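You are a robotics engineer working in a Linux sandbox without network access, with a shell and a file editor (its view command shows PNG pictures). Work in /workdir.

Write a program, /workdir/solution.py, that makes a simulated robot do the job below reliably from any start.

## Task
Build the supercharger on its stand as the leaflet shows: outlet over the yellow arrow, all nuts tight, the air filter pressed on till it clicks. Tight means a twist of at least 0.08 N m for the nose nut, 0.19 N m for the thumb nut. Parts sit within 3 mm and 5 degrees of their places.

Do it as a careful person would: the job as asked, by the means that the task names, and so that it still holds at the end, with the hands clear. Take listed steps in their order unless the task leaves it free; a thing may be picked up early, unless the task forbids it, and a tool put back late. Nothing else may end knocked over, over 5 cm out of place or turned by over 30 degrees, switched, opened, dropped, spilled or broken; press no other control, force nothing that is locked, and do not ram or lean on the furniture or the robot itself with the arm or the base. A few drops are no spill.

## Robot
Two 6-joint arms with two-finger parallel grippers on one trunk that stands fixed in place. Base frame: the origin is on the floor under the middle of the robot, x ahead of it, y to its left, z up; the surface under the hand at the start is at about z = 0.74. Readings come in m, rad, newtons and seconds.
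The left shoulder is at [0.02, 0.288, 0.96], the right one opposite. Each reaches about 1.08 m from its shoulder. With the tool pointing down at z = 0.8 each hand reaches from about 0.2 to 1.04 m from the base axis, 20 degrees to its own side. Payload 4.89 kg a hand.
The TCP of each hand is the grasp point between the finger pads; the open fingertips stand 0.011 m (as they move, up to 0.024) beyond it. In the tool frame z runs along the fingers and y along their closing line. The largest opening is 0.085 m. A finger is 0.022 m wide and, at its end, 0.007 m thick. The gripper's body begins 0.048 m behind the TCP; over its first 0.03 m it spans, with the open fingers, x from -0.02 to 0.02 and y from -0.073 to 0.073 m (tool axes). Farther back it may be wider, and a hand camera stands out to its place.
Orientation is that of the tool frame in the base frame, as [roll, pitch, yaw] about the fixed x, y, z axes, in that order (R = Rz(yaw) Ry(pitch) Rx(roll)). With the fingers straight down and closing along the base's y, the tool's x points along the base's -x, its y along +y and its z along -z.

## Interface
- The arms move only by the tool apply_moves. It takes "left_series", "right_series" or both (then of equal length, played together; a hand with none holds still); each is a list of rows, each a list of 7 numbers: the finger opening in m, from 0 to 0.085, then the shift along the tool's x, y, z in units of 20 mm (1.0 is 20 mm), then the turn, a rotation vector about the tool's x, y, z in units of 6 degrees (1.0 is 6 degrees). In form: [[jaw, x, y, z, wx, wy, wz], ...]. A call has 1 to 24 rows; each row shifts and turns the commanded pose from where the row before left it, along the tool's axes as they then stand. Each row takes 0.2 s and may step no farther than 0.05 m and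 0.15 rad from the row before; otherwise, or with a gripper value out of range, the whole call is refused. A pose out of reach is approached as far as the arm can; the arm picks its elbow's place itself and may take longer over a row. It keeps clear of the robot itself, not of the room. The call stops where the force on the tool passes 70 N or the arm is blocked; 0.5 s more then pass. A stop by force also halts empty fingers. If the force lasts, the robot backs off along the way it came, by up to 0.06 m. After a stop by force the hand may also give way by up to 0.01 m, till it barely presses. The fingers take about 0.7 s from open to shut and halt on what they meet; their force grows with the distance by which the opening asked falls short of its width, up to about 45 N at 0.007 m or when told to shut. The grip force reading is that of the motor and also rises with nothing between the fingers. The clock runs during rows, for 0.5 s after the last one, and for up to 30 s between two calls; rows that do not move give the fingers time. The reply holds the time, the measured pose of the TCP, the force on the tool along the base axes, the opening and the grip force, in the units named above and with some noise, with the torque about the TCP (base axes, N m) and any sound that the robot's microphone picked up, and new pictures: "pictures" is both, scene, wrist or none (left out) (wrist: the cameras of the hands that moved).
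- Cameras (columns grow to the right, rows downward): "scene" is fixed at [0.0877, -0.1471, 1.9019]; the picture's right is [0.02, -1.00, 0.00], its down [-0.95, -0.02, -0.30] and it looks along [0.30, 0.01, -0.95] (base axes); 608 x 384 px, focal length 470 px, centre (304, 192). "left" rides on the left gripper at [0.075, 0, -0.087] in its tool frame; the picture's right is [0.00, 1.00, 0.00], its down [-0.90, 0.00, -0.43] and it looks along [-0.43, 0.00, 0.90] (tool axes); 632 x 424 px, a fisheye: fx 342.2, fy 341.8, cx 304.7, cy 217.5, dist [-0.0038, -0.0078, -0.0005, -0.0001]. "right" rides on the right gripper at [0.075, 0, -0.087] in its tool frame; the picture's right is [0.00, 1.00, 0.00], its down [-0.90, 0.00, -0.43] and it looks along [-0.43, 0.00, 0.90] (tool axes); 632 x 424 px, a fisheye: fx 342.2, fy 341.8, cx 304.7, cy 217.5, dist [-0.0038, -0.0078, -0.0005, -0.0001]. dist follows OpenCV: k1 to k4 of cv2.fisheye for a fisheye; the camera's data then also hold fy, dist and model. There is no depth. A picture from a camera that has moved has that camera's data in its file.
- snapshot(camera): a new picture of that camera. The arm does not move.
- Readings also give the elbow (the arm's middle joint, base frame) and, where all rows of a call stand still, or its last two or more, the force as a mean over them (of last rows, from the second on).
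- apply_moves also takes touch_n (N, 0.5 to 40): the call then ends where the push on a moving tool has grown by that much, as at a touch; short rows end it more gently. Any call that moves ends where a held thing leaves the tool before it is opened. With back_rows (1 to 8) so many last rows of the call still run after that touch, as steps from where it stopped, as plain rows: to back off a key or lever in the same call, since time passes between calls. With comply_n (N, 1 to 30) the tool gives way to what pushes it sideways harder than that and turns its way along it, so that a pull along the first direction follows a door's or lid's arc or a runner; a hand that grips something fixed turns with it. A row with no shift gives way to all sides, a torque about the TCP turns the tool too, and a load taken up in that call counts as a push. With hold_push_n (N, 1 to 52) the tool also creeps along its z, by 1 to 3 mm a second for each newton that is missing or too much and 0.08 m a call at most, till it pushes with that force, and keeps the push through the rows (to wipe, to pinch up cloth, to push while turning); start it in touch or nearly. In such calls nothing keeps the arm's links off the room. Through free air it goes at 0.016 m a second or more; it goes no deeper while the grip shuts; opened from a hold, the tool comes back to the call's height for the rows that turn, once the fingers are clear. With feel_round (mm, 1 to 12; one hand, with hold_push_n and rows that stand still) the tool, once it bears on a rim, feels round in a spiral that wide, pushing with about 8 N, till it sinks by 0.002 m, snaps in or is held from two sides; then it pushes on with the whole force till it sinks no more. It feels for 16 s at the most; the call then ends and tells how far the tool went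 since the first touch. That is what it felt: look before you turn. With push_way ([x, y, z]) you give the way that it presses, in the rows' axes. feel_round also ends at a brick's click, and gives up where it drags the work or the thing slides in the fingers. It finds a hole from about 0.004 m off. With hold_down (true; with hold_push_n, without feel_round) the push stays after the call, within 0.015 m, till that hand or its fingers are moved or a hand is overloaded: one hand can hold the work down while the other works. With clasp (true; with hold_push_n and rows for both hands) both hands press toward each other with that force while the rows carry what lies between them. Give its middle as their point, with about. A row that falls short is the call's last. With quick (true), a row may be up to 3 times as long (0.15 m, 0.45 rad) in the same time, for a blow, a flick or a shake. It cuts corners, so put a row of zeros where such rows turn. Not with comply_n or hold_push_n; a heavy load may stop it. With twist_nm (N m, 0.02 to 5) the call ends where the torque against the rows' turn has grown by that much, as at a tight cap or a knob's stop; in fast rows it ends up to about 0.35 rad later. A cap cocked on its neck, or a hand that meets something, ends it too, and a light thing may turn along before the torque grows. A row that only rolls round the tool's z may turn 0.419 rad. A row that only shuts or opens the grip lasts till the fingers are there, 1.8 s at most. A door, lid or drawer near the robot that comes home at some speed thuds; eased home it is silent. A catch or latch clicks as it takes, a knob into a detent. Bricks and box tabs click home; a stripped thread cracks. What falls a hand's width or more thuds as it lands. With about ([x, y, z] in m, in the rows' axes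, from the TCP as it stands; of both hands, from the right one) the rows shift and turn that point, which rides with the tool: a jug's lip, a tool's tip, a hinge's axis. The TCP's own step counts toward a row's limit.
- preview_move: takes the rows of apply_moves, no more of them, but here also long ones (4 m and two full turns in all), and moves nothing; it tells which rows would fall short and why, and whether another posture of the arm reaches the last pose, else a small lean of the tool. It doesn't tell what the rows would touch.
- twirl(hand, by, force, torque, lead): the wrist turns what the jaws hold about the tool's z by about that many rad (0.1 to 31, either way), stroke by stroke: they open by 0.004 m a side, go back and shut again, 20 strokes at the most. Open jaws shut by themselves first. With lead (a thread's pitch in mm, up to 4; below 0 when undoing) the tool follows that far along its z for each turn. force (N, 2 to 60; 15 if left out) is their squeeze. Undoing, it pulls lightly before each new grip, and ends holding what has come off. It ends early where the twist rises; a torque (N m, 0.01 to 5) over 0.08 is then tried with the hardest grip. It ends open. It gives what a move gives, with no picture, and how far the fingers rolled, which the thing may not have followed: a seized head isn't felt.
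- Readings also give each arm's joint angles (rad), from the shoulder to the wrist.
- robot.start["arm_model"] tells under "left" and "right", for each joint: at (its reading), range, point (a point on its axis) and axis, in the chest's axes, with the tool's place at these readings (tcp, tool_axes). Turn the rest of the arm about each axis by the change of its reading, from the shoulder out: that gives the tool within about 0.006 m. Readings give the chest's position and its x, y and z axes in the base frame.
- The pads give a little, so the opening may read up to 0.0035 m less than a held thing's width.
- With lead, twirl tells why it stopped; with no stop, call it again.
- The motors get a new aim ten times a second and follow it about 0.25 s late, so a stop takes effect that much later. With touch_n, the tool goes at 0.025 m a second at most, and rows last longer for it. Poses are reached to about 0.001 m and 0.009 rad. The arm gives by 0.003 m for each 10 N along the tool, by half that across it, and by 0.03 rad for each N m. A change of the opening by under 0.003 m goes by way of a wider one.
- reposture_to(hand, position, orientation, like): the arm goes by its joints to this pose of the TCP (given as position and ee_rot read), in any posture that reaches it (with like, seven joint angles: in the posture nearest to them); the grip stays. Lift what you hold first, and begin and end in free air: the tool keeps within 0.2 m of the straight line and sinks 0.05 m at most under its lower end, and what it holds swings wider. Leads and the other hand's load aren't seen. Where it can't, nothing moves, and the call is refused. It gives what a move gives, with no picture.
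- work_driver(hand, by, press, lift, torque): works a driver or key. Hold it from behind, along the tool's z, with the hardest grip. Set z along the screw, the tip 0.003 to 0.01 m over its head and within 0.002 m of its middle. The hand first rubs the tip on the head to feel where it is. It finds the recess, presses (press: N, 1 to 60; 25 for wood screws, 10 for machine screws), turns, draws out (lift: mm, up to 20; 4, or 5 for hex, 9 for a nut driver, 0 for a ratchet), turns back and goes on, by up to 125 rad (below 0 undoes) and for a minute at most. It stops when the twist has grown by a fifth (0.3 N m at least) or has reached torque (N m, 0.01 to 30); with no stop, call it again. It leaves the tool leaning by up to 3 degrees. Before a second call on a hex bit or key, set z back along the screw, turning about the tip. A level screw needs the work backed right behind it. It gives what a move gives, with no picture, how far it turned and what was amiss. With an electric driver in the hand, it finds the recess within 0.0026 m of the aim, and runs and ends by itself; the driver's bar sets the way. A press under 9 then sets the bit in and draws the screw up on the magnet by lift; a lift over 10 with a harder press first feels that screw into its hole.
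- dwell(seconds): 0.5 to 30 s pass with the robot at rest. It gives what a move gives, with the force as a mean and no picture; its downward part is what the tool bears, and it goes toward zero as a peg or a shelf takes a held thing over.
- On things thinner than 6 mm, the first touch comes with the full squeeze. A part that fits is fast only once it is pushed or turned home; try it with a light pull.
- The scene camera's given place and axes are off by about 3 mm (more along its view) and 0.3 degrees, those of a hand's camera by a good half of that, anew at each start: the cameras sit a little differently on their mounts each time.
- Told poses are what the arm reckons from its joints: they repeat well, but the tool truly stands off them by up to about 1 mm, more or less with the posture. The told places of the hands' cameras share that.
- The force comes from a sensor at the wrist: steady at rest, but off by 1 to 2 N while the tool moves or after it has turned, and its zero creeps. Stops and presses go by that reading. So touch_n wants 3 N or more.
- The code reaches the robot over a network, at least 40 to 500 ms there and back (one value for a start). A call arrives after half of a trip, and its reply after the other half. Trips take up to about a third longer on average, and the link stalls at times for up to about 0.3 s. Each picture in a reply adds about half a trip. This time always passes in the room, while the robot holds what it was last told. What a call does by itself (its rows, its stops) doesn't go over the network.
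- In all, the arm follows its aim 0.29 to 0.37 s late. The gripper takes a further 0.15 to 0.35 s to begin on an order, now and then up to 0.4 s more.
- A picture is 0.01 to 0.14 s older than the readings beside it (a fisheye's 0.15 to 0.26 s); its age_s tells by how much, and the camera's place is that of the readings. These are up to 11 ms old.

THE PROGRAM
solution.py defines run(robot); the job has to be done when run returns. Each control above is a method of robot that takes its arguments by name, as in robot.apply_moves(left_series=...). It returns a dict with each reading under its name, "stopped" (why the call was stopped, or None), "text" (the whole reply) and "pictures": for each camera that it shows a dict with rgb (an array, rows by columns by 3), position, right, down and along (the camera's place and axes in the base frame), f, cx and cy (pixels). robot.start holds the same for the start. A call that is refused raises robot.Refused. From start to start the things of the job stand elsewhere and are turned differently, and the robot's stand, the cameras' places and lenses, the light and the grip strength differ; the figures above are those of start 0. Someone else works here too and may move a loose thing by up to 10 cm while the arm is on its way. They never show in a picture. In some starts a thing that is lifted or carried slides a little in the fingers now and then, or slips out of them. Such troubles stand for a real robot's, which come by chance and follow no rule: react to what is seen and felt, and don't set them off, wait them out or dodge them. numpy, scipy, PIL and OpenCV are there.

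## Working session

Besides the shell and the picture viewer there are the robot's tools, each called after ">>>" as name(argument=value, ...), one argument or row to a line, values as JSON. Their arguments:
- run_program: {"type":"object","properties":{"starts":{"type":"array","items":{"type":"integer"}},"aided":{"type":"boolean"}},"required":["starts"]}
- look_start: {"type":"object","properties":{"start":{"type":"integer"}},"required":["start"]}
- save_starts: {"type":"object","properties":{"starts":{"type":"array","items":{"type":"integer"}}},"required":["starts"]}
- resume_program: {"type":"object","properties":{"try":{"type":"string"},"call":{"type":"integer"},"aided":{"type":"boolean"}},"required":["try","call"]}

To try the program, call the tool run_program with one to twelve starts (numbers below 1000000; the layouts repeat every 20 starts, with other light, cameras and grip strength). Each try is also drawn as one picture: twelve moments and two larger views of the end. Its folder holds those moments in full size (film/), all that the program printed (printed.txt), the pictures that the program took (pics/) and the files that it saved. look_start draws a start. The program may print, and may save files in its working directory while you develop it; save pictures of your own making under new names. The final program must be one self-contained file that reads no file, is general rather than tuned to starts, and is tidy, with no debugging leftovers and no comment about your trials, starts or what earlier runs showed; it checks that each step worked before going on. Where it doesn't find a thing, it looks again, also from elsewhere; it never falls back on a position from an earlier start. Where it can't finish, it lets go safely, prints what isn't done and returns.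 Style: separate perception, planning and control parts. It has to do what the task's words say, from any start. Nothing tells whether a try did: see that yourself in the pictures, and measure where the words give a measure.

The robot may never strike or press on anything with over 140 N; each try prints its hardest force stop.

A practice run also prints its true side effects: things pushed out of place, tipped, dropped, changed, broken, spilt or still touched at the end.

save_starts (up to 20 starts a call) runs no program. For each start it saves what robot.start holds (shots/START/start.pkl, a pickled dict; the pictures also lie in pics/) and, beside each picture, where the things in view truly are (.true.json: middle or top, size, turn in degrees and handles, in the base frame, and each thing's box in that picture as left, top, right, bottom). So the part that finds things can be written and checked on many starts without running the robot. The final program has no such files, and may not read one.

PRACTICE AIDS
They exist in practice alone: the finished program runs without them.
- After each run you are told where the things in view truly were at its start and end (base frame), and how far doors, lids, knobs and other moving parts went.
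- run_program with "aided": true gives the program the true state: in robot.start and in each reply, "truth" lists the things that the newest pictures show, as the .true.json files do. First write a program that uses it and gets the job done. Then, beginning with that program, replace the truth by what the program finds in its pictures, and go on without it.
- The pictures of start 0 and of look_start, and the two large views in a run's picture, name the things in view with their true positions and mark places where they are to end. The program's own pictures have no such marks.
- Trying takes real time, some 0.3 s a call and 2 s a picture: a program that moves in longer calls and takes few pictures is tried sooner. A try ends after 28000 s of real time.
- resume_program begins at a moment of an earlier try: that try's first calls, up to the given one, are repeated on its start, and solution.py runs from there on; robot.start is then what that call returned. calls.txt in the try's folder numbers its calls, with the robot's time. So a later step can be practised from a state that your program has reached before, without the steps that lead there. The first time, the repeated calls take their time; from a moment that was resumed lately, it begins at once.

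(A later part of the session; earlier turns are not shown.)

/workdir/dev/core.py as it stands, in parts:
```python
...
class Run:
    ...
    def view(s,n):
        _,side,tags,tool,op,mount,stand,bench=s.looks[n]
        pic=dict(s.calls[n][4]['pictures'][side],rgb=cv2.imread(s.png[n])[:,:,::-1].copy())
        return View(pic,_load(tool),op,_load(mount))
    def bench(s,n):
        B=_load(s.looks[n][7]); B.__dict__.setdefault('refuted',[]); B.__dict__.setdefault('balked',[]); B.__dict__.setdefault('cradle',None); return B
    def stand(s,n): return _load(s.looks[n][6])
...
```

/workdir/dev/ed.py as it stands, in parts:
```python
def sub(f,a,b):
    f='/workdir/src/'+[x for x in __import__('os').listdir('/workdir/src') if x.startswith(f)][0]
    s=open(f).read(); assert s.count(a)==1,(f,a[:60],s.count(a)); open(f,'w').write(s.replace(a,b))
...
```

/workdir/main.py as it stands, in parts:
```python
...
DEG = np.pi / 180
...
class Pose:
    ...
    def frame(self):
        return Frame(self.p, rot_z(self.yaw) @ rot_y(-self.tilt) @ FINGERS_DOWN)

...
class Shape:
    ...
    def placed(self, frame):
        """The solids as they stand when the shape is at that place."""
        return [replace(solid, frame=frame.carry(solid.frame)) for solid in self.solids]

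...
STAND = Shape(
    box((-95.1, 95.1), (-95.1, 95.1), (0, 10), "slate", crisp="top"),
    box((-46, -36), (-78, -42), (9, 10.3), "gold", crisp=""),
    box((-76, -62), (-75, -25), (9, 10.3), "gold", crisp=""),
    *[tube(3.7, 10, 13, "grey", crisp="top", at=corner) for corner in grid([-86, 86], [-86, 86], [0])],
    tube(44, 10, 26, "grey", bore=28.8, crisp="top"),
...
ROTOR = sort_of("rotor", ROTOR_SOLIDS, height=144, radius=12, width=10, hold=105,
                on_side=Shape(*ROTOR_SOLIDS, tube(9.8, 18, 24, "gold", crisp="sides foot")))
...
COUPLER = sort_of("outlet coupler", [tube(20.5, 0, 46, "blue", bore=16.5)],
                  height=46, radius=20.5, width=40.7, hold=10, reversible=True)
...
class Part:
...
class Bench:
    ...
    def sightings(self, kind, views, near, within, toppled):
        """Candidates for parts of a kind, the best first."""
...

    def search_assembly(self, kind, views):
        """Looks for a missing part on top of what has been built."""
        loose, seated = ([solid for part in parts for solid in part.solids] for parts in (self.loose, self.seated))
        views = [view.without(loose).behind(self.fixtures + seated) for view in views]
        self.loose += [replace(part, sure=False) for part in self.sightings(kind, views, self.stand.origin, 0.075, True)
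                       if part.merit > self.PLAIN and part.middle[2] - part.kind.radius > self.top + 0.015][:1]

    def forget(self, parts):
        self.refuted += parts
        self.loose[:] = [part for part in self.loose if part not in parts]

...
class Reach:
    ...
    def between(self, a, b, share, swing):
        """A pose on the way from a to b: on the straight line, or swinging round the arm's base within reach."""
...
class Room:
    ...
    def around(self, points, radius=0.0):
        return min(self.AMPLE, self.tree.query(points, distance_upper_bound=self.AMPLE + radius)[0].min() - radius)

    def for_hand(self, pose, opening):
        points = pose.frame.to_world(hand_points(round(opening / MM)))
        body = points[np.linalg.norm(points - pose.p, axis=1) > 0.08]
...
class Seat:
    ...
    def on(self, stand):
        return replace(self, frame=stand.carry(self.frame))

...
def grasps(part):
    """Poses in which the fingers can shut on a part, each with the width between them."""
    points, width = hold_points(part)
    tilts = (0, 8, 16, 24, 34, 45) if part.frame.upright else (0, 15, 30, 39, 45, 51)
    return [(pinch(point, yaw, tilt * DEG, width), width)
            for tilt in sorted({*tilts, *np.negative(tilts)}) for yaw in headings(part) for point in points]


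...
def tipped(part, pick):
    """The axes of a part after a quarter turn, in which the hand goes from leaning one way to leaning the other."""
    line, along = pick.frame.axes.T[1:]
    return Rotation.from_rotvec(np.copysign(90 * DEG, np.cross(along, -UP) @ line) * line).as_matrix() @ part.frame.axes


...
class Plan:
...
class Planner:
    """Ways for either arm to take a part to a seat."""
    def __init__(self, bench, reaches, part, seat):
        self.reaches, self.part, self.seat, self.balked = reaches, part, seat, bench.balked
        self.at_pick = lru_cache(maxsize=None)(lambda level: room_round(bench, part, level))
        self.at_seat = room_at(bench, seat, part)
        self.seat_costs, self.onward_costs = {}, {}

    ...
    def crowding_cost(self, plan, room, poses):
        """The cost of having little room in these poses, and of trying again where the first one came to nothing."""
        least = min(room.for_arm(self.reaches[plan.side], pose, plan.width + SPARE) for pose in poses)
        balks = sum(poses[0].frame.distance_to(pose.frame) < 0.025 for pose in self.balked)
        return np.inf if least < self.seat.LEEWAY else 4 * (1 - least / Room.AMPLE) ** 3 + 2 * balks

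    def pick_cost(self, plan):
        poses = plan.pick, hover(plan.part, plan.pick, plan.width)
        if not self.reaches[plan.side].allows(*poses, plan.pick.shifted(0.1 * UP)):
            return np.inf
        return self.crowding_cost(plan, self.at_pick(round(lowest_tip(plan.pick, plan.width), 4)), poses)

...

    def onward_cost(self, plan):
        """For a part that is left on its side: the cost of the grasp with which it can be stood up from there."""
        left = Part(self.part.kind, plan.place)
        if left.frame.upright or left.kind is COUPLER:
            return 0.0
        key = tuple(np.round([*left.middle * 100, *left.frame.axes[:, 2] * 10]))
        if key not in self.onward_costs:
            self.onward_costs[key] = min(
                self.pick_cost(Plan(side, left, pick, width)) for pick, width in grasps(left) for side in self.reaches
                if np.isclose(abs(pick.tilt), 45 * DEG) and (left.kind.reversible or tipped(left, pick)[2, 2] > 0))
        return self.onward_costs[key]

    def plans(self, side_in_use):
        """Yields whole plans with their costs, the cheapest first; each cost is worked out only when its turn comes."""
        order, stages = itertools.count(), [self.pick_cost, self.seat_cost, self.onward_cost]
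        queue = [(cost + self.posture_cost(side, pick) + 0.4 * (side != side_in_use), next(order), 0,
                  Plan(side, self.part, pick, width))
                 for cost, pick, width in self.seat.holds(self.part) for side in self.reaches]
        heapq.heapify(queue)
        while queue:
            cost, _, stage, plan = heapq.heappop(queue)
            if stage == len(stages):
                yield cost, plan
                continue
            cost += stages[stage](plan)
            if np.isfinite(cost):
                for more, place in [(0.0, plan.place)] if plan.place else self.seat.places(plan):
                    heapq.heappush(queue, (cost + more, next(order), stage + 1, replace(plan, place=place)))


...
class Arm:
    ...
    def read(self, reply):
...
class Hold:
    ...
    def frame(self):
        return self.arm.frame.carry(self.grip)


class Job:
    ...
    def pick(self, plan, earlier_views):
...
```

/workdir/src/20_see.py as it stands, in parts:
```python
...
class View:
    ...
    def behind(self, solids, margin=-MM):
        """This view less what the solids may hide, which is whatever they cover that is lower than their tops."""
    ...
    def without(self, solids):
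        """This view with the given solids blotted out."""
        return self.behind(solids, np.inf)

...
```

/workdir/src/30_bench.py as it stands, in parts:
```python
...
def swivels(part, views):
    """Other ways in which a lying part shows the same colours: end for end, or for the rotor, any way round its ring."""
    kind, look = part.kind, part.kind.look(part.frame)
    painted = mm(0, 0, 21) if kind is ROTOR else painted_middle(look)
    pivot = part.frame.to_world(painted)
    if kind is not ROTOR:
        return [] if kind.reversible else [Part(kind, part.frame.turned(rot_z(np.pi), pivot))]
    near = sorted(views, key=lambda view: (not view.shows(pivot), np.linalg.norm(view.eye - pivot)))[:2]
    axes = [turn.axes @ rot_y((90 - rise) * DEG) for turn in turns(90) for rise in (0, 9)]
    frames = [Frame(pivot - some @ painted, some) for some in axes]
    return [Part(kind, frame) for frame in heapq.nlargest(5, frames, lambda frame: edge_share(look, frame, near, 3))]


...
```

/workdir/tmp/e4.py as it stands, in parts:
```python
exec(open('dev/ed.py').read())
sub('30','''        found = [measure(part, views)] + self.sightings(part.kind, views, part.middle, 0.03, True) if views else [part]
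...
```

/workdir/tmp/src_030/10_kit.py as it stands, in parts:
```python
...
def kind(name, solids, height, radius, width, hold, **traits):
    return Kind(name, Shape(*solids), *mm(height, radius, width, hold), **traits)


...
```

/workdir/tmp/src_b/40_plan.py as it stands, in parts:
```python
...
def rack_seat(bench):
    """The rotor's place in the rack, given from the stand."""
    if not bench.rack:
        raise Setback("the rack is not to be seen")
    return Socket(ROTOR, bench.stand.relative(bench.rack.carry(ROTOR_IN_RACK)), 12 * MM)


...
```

```bash
cd /workdir && python3 - <<'EOF'
exec(open('dev/ed.py').read())
between('30','    def search_assembly(self, kind, views):','    def forget(self, parts):','''    def search_assembly(self, kind, views):
        """Looks for a missing part on the stand and on top of what has been built."""
        loose, seated = ([solid for part in parts for solid in part.solids] for parts in (self.loose, self.seated))
        signs = [solid for solid in STAND.placed(self.stand) if solid.paint == "gold"]
        views = [view.without(loose + signs).behind(self.fixtures + seated) for view in views]
        self.loose += [replace(part, sure=False) for part in self.sightings(kind, views, self.stand.origin, 0.075, True)
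                       if part.merit > (self.PLAIN if seated else self.BELIEVED)][:1]

''')
between('40','''    def onward_cost(self, plan):''','''    def plans(self, side_in_use):''','''    def standing_up_cost(self, part):
        if part.kind is ROTOR:
            rack = rack_seat(self.bench).on(self.bench.stand)
            return next(Planner(self.bench, self.reaches, part, rack).plans(None), [np.inf])[0]
        return min(self.pick_cost(Plan(side, part, pick, width)) for pick, width in grasps(part) for side in self.reaches
                   if np.isclose(abs(pick.tilt), 45 * DEG) and (part.kind.reversible or tipped(part, pick)[2, 2] > 0))

    def onward_cost(self, plan):
        """For a part that is left on its side: the cost of standing it up from there."""
        left = Part(self.part.kind, plan.place)
        if left.frame.upright or left.kind is COUPLER:
            return 0.0
        key = tuple(np.round([*left.middle * 100, *left.frame.axes[:, 2] * 10]))
        if key not in self.onward_costs:
            self.onward_costs[key] = self.standing_up_cost(left)
        return self.onward_costs[key]

''')
sub('40','''        self.reaches, self.part, self.seat, self.balked = reaches, part, seat, bench.balked
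''','''        self.bench, self.reaches, self.part, self.seat = bench, reaches, part, seat
''')
sub('40','''for pose in self.balked)''','''for pose in self.bench.balked)''')
sub('40','''        return min(self.pick_cost(Plan(side, part, pick, width)) for pick, width in grasps(part) for side in self.reaches
                   if np.isclose(abs(pick.tilt), 45 * DEG) and (part.kind.reversible or tipped(part, pick)[2, 2] > 0))
''','''        return min(
            self.pick_cost(Plan(side, part, pick, width)) for pick, width in grasps(part) for side in self.reaches
            if np.isclose(abs(pick.tilt), 45 * DEG) and (part.kind.reversible or tipped(part, pick)[2, 2] > 0))
''')
sub('30','''    """Other ways in which a lying part shows the same colours: end for end, or for the rotor, any way round its ring."""''','''    """Other ways in which a lying part shows the same colours: end for end, or the rotor any way round its ring."""''')
EOF
grep -n "paint" src/20_see.py | sed -n 1,14p; grep -n "class Tube" -A8 src/*.py | head -20;  python3 tmp/m5.py | cut -c1-200;  ./mk.sh 'dict(before=drops,p={"*":1},stop=1)' dev/drops2.py; awk 'length>120' main.py
```

```text
13:def paint_maps(rgb):
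14:    """How well each pixel fits each paint, judged against the colour of the bench top."""
49:        self.paints = {name: (255 * image).astype(np.uint8) for name, image in paint_maps(picture["rgb"]).items()}
80:    def paint(self, name, pixels):
81:        return self.sample(self.paints[name], pixels) / 255
116:    """For each paint, points on the shape; and points just beside it. All come with their normals.
118:    A second word after a paint marks a feature that is judged by itself. Bare steel is not judged.
122:    skin, skin_normals, paints = shape.shell(step)
126:    for paint in sorted(set(paints) - {"steel"}):
127:        chosen = shuffled(np.flatnonzero(paints == paint))
128:        patches[paint] = skin[chosen], skin_normals[chosen]
135:    """For each place, how far the pictures show the shape's paints on it and not beside it (1 at best).
142:    def mean_paint(points, normals, paints, weigh, unseen):
144:        total, weight = np.zeros((len(paints), len(origins))), np.zeros(len(origins))
src/00_head.py:164:class Tube:
src/00_head.py-165-    """A cylinder about the z axis of its frame; crisp names those of its edges that show in a picture."""
src/00_head.py-166-    radius: float
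src/00_head.py-167-    low: float
src/00_head.py-168-    high: float
src/00_head.py-169-    bore: float
src/00_head.py-170-    paint: str
src/00_head.py-171-    crisp: str
src/00_head.py-172-    frame: Frame
036_start83 0 4  DIRECT None | tip1 None | tip0 None 4s
036_start83 1 71  DIRECT None | tip1 None | tip0 None 4s
036_start83 2 28  DIRECT None | tip1 None | tip0 8.7 r tilt 0>-3 w23 DIRECT None | tip1 2.7 r tilt 39>-51 w23 DIRECT 1.5 l tilt 0>0 w10 36s
036_start83 3 10  DIRECT None | tip1 None | tip0 10.7 r tilt 16>19 w23 DIRECT None | tip1 2.8 r tilt -39>51 w23 DIRECT 1.5 l tilt 0>0 w10 32s
036_start83 4 19  DIRECT None | tip1 None | tip0 6.9 r tilt 0>-0 w23 DIRECT None | tip1 2.7 r tilt -39>51 w23 DIRECT 1.5 l tilt 0>0 w10 49s
036_start83 5 73  DIRECT None | tip1 None | tip0 7.3 l tilt 15>15 w23 DIRECT None | tip1 3.4 l tilt 39>-51 w23 DIRECT 1.5 l tilt 0>0 w10 21s
036_start99 0 55  DIRECT None | tip1 None | tip0 10.4 l tilt 0>-3 w23 DIRECT None | tip1 2.8 l tilt 39>-51 w23 DIRECT 1.5 l tilt 8>8 w10 20s
036_start99 1 83  DIRECT None | tip1 None | tip0 14.3 r tilt -16>-19 w23 DIRECT None | tip1 5.1 l tilt 39>-51 w23 DIRECT 1.5 l tilt 8>8 w10 12s
036_start99 2 15  DIRECT None | tip1 None | tip0 12.4 l tilt 0>3 w23 DIRECT None | tip1 2.7 l tilt -39>51 w23 DIRECT 1.5 l tilt 8>8 w10 7s
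036_start99 3 44  DIRECT None | tip1 None | tip0 12.2 l tilt 34>31 w10 DIRECT None | tip1 2.8 l tilt 39>-51 w23 DIRECT 1.5 l tilt 8>8 w10 26s
036_start99 4 14  DIRECT None | tip1 None | tip0 9.5 l tilt 16>16 w23 DIRECT None | tip1 2.7 l tilt -39>51 w23 DIRECT 1.5 l tilt 8>8 w10 13s
036_start99 5 75  DIRECT None | tip1 None | tip0 8.3 l tilt 15>15 w23 DIRECT None | tip1 2.8 l tilt 39>-51 w23 DIRECT 1.5 l tilt 8>8 w10 11s
036_start86 0 22  DIRECT None | tip1 None | tip0 10.0 r tilt 0>3 w23 DIRECT None | tip1 2.9 r tilt -39>51 w23 DIRECT 1.3 l tilt 0>0 w10 36s
036_start86 1 33  DIRECT None | tip1 None | tip0 9.6 r tilt 0>-3 w23 DIRECT None | tip1 2.9 r tilt -39>51 w23 DIRECT 1.3 l tilt 0>0 w10 36s
036_start86 2 53  DIRECT None | tip1 None | tip0 8.8 r tilt 0>3 w23 DIRECT None | tip1 2.9 r tilt -39>51 w23 DIRECT 1.3 l tilt 0>0 w10 41s
036_start86 3 13  DIRECT None | tip1 None | tip0 11.4 r tilt 0>3 w23 DIRECT None | tip1 3.0 r tilt 39>-51 w23 DIRECT 1.3 l tilt 0>0 w10 35s
036_start86 4 40  DIRECT None | tip1 None | tip0 6.3 l tilt 0>-0 w23 DIRECT None | tip1 3.5 r tilt -39>51 w23 DIRECT 1.3 l tilt 0>0 w10 49s
036_start86 5 80  DIRECT None | tip1 None | tip0 5.4 l tilt 0>0 w23 DIRECT None | tip1 3.7 l tilt -39>51 w23 DIRECT 1.3 l tilt 0>0 w10 37s
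2221 main.py
```

```bash
cd /workdir && ls && cat mk.sh && ls runs | tail -20 && head -c 600 solution.py && wc -l solution.py main.py
```

```text
__pycache__
dev
main.py
mk.sh
pics
runs
shots
solution.py
src
start0
tmp
#!/bin/bash
# ./mk.sh final | ./mk.sh 'dict(stop=3)' [extra.py]
cd /workdir; cat src/*.py > main.py
if [ "$1" = final ]; then cp main.py solution.py; else { cat main.py; echo; [ -n "$2" ] && cat "$2"; echo "CFG=${1:-dict()}"; cat dev/wrap.py; } > solution.py; fi
python3 -m py_compile solution.py && python3 -m pyflakes main.py 2>/dev/null; wc -l main.py
037_start106
037_start107
037_start108
037_start111
037_start113
037_start115
037_start116
037_start118
038_start1
038_start10
038_start13
038_start16
038_start4
038_start7
039_start1
039_start10
039_start13
039_start16
039_start4
039_start7
"""Builds the supercharger on its stand, in the order of the leaflet.

Sections: geometry, the kit, perception, planning, control, the job.
Lengths are in metres and angles in radians unless a name says otherwise.
"""
import heapq
import itertools
from contextlib import suppress
from copy import copy
from dataclasses import dataclass, field, replace
from functools import cached_property, lru_cache

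import cv2
import numpy as np
from scipy.optimize import least_squares
from scipy.spatial import Delaunay, cKDTree
from scipy.spatial.transform import Rotation

# ===================================  2366 solution.py
  2221 main.py
  4587 total
```

```bash
cd /workdir && awk 'length>120' main.py | wc -l && ./mk.sh 'dict(before=drops,p={"*":1},stop=1)' dev/drops2.py && cat dev/drops2.py | head -70
```

```text
0
2221 main.py

def drops(job,rec):
    rng=np.random.default_rng(int(abs(rec.start['right_position'][0])*1e7+abs(rec.start['left_position'][1])*1e6)%99991+CFG.get('seed',0))
    state=dict(drop=False,hold=None); carry=Job.carry; travel=Arm.travel; seen=set()
    def carry2(self,hold,seat,place):
        key=len(job.steps); state.update(hold=hold,drop=key not in seen and not isinstance(seat,Spare) and rng.random()<CFG['p'].get(hold.part.kind.name,CFG['p']['*'])); isinstance(seat,Spare) or seen.add(key)
        try: return carry(self,hold,seat,place)
        finally: state['drop']=False
    def travel2(arm,goal,room,load=None):
        if load is None or not state['drop']: return travel(arm,goal,room,load)
        state['drop']=False; hold=state['hold']
        z=room.height_across(arm.reach,arm.pose,goal,np.vstack([hand_points(round(arm.jaws/MM)),load]))
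        if z>arm.pose.p[2]+3*MM: arm.move(arm.pose.at(z),swing=True)
        start=arm.pose; steps=arm.steps_along(lambda s:arm.reach.between(start,goal.at(z),s,True),.048,.145)[:24]
        i=int(rng.uniform(0,1)*len(steps)); steps=steps[:i+2]; S=arm.series(steps); rows=S[arm.side+'_series']
        for r in rows[i:]: r[0]=min(hold.width+5*MM,WIDEST)
        arm.read(rec.apply_moves(**S,pictures='none')); arm.follow_aim(steps); j=arm.jaws; arm.set_jaws(hold.width+5*MM); arm.set_jaws(j)
        rec.note('## DROP',hold.part.kind.name,'row %d at'%i,(hold.frame.origin-job.bench.stand.origin)*1e3,'call',rec.n)
        if arm.holds(hold.width): rec.note('## still held'); arm.carried=hold.width; return travel(arm,goal,room,load)
        raise Setback('it slipped in the fingers')
    Job.carry=carry2; Arm.travel=travel2
    Job.screw=lambda self,hold,seat,home:1.0
    confirm=Job.confirm
    Job.confirm=lambda self,seat,place,fitted:confirm(self,seat,place.shifted(seat.lead*UP*fitted),fitted)
    lf=Job.look_for
    def look_for(self,kind):
        lf(self,kind); rec.note('## looked',kind.name,'missing',self.bench.missing(kind),[('%s z%.0f m%.2f'%((p.middle-self.bench.stand.origin)*1e3,p.frame.axes[2,2],p.merit)) for p in self.bench.loose if p.kind is kind],'call',rec.n)
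        pickle.dump((rec.log,rec.looks),open('log.pkl','wb'))
    Job.look_for=look_for
    job.build()
```

>>> run_program(
  starts=[1,10,13,16],
  aided=true,
)

```text
start 1: the program ran to its end; ended at 493 s after 217 calls; force stops 0; side effects: none; picture: runs/040_start1/film.png
truly, at the start (base frame, m): rotor middle [0.775, 0.115, 0.822], turned -90.0 degrees; stator middle [0.675, 0.079, 0.765], turned 13.0 degrees; cooling jacket middle [0.484, 0.242, 0.769], turned -103.0 degrees; long spacer middle [0.84, 0.302, 0.767], turned -176.0 degrees; long spacer middle [0.514, 0.337, 0.767], turned -57.0 degrees; long spacer middle [0.556, -0.122, 0.767], turned 26.0 degrees; long spacer middle [0.748, -0.082, 0.777], turned -62.0 degrees; back plate middle [0.66, 0.267, 0.749], turned -59.0 degrees; sealed bearing middle [0.872, 0.229, 0.746], turned -23.0 degrees; seal ring middle [0.481, 0.129, 0.748], turned -70.0 degrees; shaft collar middle [0.54, -0.04, 0.745], turned 140.0 degrees; compressor wheel middle [0.486, 0.04, 0.753], turned -96.0 degrees; volute middle [0.698, -0.379, 0.775], turned -92.0 degrees; outlet coupler middle [0.54, -0.21, 0.763], turned 90.0 degrees; nose nut middle [0.553, 0.029, 0.75], turned 19.0 degrees; thumb nut middle [0.502, -0.354, 0.748], turned -2.0 degrees
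truly, at the end (base frame, m): rotor middle [0.69, -0.051, 0.822], turned 163.0 degrees; stator middle [0.675, 0.079, 0.765], turned 13.0 degrees; cooling jacket middle [0.484, 0.242, 0.769], turned -103.0 degrees; long spacer middle [0.84, 0.302, 0.767], turned -176.0 degrees; long spacer middle [0.514, 0.337, 0.767], turned -57.0 degrees; long spacer middle [0.556, -0.122, 0.767], turned 26.0 degrees; long spacer middle [0.58, 0.139, 0.767], turned -90.0 degrees; back plate middle [0.66, 0.267, 0.749], turned -59.0 degrees; sealed bearing middle [0.872, 0.229, 0.746], turned -23.0 degrees; seal ring middle [0.481, 0.129, 0.748], turned -70.0 degrees; shaft collar middle [0.54, -0.04, 0.745], turned 140.0 degrees; compressor wheel middle [0.486, 0.04, 0.753], turned -96.0 degrees; volute middle [0.698, -0.379, 0.775], turned -92.0 degrees; outlet coupler middle [0.54, -0.21, 0.763], turned 90.0 degrees; nose nut middle [0.553, 0.029, 0.75], turned 19.0 degrees; thumb nut middle [0.502, -0.354, 0.748], turned -2.0 degrees
118 rotor: it fell off
132 rotor: the fingers did not get hold of it

start 10: the program ran to its end; ended at 673 s after 327 calls; force stops 0; side effects: none; picture: runs/040_start10/film.png
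truly, at the start (base frame, m): rotor middle [0.725, 0.215, 0.822], turned -90.0 degrees; stator middle [0.644, 0.173, 0.765], turned 140.0 degrees; cooling jacket middle [0.554, 0.239, 0.769], turned -113.0 degrees; long spacer middle [0.493, 0.06, 0.767], turned 179.0 degrees; long spacer middle [0.784, 0.019, 0.767], turned -23.0 degrees; long spacer middle [0.661, 0.001, 0.777], turned -155.0 degrees; long spacer middle [0.697, 0.009, 0.777], turned -178.0 degrees; back plate middle [0.611, 0.482, 0.749], turned -85.0 degrees; sealed bearing middle [0.642, 0.274, 0.746], turned 147.0 degrees; seal ring middle [0.474, 0.123, 0.748], turned 150.0 degrees; shaft collar middle [0.568, 0.307, 0.745], turned -100.0 degrees; compressor wheel middle [0.452, -0.021, 0.753], turned -73.0 degrees; volute middle [0.677, -0.275, 0.775], turned -58.0 degrees; outlet coupler middle [0.49, -0.11, 0.763], turned 90.0 degrees; nose nut middle [0.441, 0.044, 0.75], turned 60.0 degrees; thumb nut middle [0.571, -0.097, 0.748], turned 20.0 degrees
truly, at the end (base frame, m): rotor middle [0.635, 0.059, 0.821], turned -146.0 degrees; stator middle [0.644, 0.173, 0.765], turned 140.0 degrees; cooling jacket middle [0.554, 0.239, 0.769], turned -113.0 degrees; long spacer middle [0.493, 0.06, 0.767], turned 179.0 degrees; long spacer middle [0.784, 0.019, 0.767], turned -23.0 degrees; long spacer middle [0.829, 0.32, 0.767], turned -65.0 degrees; long spacer middle [0.531, -0.22, 0.767], turned 78.0 degrees; back plate middle [0.611, 0.482, 0.749], turned -85.0 degrees; sealed bearing middle [0.642, 0.274, 0.746], turned 147.0 degrees; seal ring middle [0.474, 0.123, 0.748], turned 150.0 degrees; shaft collar middle [0.568, 0.307, 0.745], turned -100.0 degrees; compressor wheel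 middle [0.452, -0.021, 0.753], turned -73.0 degrees; volute middle [0.677, -0.275, 0.775], turned -58.0 degrees; outlet coupler middle [0.49, -0.11, 0.763], turned 90.0 degrees; nose nut middle [0.441, 0.044, 0.75], turned 60.0 degrees; thumb nut middle [0.571, -0.097, 0.748], turned 20.0 degrees
70 spacer: it is no longer where it was
125 rotor: it slipped in the fingers
153 rotor: it is not to be seen
181 rotor: it is not to be seen

start 13: the program ran to its end; ended at 326 s after 146 calls; force stops 0; side effects: none; picture: runs/040_start13/film.png
truly, at the start (base frame, m): rotor middle [0.625, 0.215, 0.822], turned -90.0 degrees; stator middle [0.42, 0.098, 0.765], turned 125.0 degrees; cooling jacket middle [0.43, 0.204, 0.769], turned -86.0 degrees; long spacer middle [0.661, 0.286, 0.767], turned -149.0 degrees; long spacer middle [0.649, -0.046, 0.767], turned 34.0 degrees; long spacer middle [0.688, 0.228, 0.767], turned 1.0 degrees; long spacer middle [0.496, -0.069, 0.767], turned -92.0 degrees; back plate middle [0.481, 0.37, 0.749], turned -40.0 degrees; sealed bearing middle [0.67, 0.186, 0.746], turned 63.0 degrees; seal ring middle [0.334, 0.129, 0.748], turned -17.0 degrees; shaft collar middle [0.318, 0.328, 0.745], turned -93.0 degrees; compressor wheel middle [0.512, -0.131, 0.753], turned 75.0 degrees; volute middle [0.594, -0.296, 0.775], turned 168.0 degrees; outlet coupler middle [0.39, -0.11, 0.763], turned 90.0 degrees; nose nut middle [0.681, -0.008, 0.75], turned -137.0 degrees; thumb nut middle [0.365, -0.291, 0.748], turned 72.0 degrees
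truly, at the end (base frame, m): rotor middle [0.54, 0.05, 0.814], turned -91.0 degrees; stator middle [0.42, 0.098, 0.765], turned 125.0 degrees; cooling jacket middle [0.427, 0.205, 0.769], turned -87.0 degrees; long spacer middle [0.661, 0.286, 0.767], turned -149.0 degrees; long spacer middle [0.649, -0.046, 0.767], turned 34.0 degrees; long spacer middle [0.688, 0.228, 0.767], turned 1.0 degrees; long spacer middle [0.496, -0.069, 0.767], turned -92.0 degrees; back plate middle [0.481, 0.37, 0.749], turned -40.0 degrees; sealed bearing middle [0.67, 0.186, 0.746], turned 63.0 degrees; seal ring middle [0.334, 0.129, 0.748], turned -17.0 degrees; shaft collar middle [0.318, 0.328, 0.745], turned -93.0 degrees; compressor wheel middle [0.512, -0.131, 0.753], turned 75.0 degrees; volute middle [0.594, -0.296, 0.775], turned 168.0 degrees; outlet coupler middle [0.39, -0.11, 0.763], turned 90.0 degrees; nose nut middle [0.681, -0.008, 0.75], turned -137.0 degrees; thumb nut middle [0.365, -0.291, 0.748], turned 72.0 degrees
51 rotor: it slipped in the fingers

start 16: the program ran to its end; ended at 422 s after 188 calls; force stops 0; side effects: none; picture: runs/040_start16/film.png
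truly, at the start (base frame, m): rotor middle [0.575, 0.065, 0.822], turned -90.0 degrees; stator middle [0.652, 0.286, 0.765], turned -137.0 degrees; cooling jacket middle [0.302, 0.035, 0.769], turned -98.0 degrees; long spacer middle [0.513, 0.053, 0.767], turned -137.0 degrees; long spacer middle [0.318, 0.142, 0.767], turned 99.0 degrees; long spacer middle [0.629, 0.219, 0.746], turned 99.0 degrees; long spacer middle [0.646, -0.038, 0.767], turned -114.0 degrees; back plate middle [0.43, 0.352, 0.749], turned 166.0 degrees; sealed bearing middle [0.45, 0.072, 0.746], turned 8.0 degrees; seal ring middle [0.311, -0.079, 0.748], turned 80.0 degrees; shaft collar middle [0.387, 0.142, 0.745], turned -114.0 degrees; compressor wheel middle [0.41, -0.243, 0.753], turned -176.0 degrees; volute middle [0.539, -0.382, 0.775], turned -91.0 degrees; outlet coupler middle [0.34, -0.26, 0.763], turned 90.0 degrees; nose nut middle [0.374, -0.153, 0.75], turned 164.0 degrees; thumb nut middle [0.299, -0.369, 0.748], turned 4.0 degrees
truly, at the end (base frame, m): rotor middle [0.491, -0.099, 0.822], turned -25.0 degrees; stator middle [0.652, 0.286, 0.765], turned -137.0 degrees; cooling jacket middle [0.302, 0.035, 0.769], turned -98.0 degrees; long spacer middle [0.513, 0.053, 0.767], turned -137.0 degrees; long spacer middle [0.318, 0.142, 0.767], turned 99.0 degrees; long spacer middle [0.629, 0.219, 0.746], turned 99.0 degrees; long spacer middle [0.646, -0.038, 0.767], turned -114.0 degrees; back plate middle [0.43, 0.352, 0.749], turned 166.0 degrees; sealed bearing middle [0.45, 0.072, 0.746], turned 8.0 degrees; seal ring middle [0.311, -0.079, 0.748], turned 80.0 degrees; shaft collar middle [0.387, 0.142, 0.745], turned -114.0 degrees; compressor wheel middle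 [0.41, -0.243, 0.753], turned -176.0 degrees; volute middle [0.539, -0.382, 0.775], turned -91.0 degrees; outlet coupler middle [0.34, -0.26, 0.763], turned 90.0 degrees; nose nut middle [0.374, -0.153, 0.75], turned 164.0 degrees; thumb nut middle [0.299, -0.369, 0.748], turned 4.0 degrees
72 rotor: it fell off
```

```bash
cd /workdir; for s in 1 10 13 16; do echo "=== $s"; grep '^##\|PRINT\|  plan\|  slid\|== done 1\|== ' runs/040_start$s/trace.txt | uniq | cut -c1-200; done
```

```text
=== 1
== done 0 call 35 t51 real 124 rot100 rin73 nut71 cou63 pla62 vol63 whe71 jac61 fil47 sta45 nut85 nut85 nut81 nut79 bea31 col49 spa81 spa71 spa71 spa61
   plan spacer right yaw 60 tilt 0 > yaw 30 tilt 0
== cleared call 65
   plan rotor left yaw -15 tilt 0 > yaw -30 tilt 0
## DROP rotor row 3 at [ 0.   0.9 85.5] call 83
## looked rotor missing 0 ['[58.4 73.4 11.9] z0 m0.29'] call 118
   PRINT rotor: it fell off
   plan rotor right yaw 60 tilt 0 > yaw -60 tilt -1
   PRINT rotor: the fingers did not get hold of it
## looked rotor missing 0 ['[57.8 79.7 19.7] z-0 m0.30'] call 160
   plan rotor left yaw 55 tilt -51 > yaw -15 tilt 48
   slid rotor short 0.6 end 0.0
   plan rotor left yaw 15 tilt 0 > yaw -0 tilt 0
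   slid rotor short 4.8 end 0.0
== done 1 call 217 t492 real 662 rotor truth-seat [-0.  -0.4  8. ] tilt 0
=== 10
== done 0 call 35 t52 real 122 rot100 rin69 nut62 cou56 pla57 vol65 whe70 jac49 fil46 sta38 nut86 nut85 nut82 nut79 bea38 col56 spa76 spa59 spa57 spa41
   plan spacer left yaw 60 tilt 0 > yaw -30 tilt 0
   plan spacer left yaw 45 tilt 0 > yaw 15 tilt 0
   PRINT spacer: it is no longer where it was
   plan spacer left yaw -105 tilt 8 > yaw -15 tilt 8
== cleared call 107
   plan rotor left yaw -0 tilt 0 > yaw -15 tilt 0
## DROP rotor row 0 at [48.1 79.4 84.7] call 125
   PRINT rotor: it slipped in the fingers
## looked rotor missing 1 [] call 153
   PRINT rotor: it is not to be seen
## looked rotor missing 1 [] call 181
   PRINT rotor: it is not to be seen
## looked rotor missing 0 ['[50.5 29.9 28.5] z0 m0.29'] call 211
   plan rotor left yaw 77 tilt -30 > yaw 17 tilt -22
   plan rotor left yaw 16 tilt 39 > yaw 30 tilt -52
   slid rotor short 0.3 end 0.0
   plan rotor left yaw -30 tilt 0 > yaw -45 tilt 0
   slid rotor short 5.0 end 0.0
## looked rotor missing 1 [] call 327
== done 1 call 327 t673 real 878 rotor truth-seat [-5.5  9.2  7. ] tilt 9
=== 13
== done 0 call 35 t51 real 125 rot100 rin73 nut65 cou61 pla59 vol53 whe57 jac64 fil50 sta36 nut87 nut81 nut79 nut72 bea28 col58 spa77 spa76 spa72 spa71
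== cleared call 35
   plan rotor left yaw -0 tilt 0 > yaw -30 tilt 0
## DROP rotor row 0 at [49.  79.4 85.2] call 51
   PRINT rotor: it slipped in the fingers
## looked rotor missing 0 ['[-13.3 117.6  13.5] z-0 m0.52'] call 64
   plan rotor left yaw -10 tilt 0 > yaw -100 tilt -0
   plan rotor left yaw 80 tilt -39 > yaw -30 tilt 51
   slid rotor short 1.0 end 0.0
   plan rotor left yaw -30 tilt 0 > yaw -0 tilt 0
   slid rotor short 4.7 end 0.0
== done 1 call 146 t326 real 489 rotor truth-seat [0.4 0.2 0. ] tilt 0
=== 16
== done 0 call 35 t48 real 120 rot100 rin61 nut65 cou58 pla53 vol59 whe61 jac57 fil48 sta47 nut73 nut69 nut62 nut60 bea42 col57 spa72 spa70 spa69 spa69
== cleared call 35
   plan rotor left yaw -15 tilt 0 > yaw -45 tilt 0
## DROP rotor row 1 at [26.7 40.  85.3] call 52
## looked rotor missing 0 ['[49.2 69.1 24. ] z0 m0.40'] call 72
   PRINT rotor: it fell off
   plan rotor left yaw -94 tilt 15 > yaw -4 tilt 9
   plan rotor left yaw -4 tilt -39 > yaw -0 tilt 52
   slid rotor short 0.8 end 0.0
   plan rotor left yaw -45 tilt 0 > yaw -15 tilt 0
   slid rotor short 5.1 end 0.0
## looked rotor missing 1 [] call 188
== done 1 call 188 t422 real 633 rotor truth-seat [0.9 1.6 8. ] tilt 2
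```

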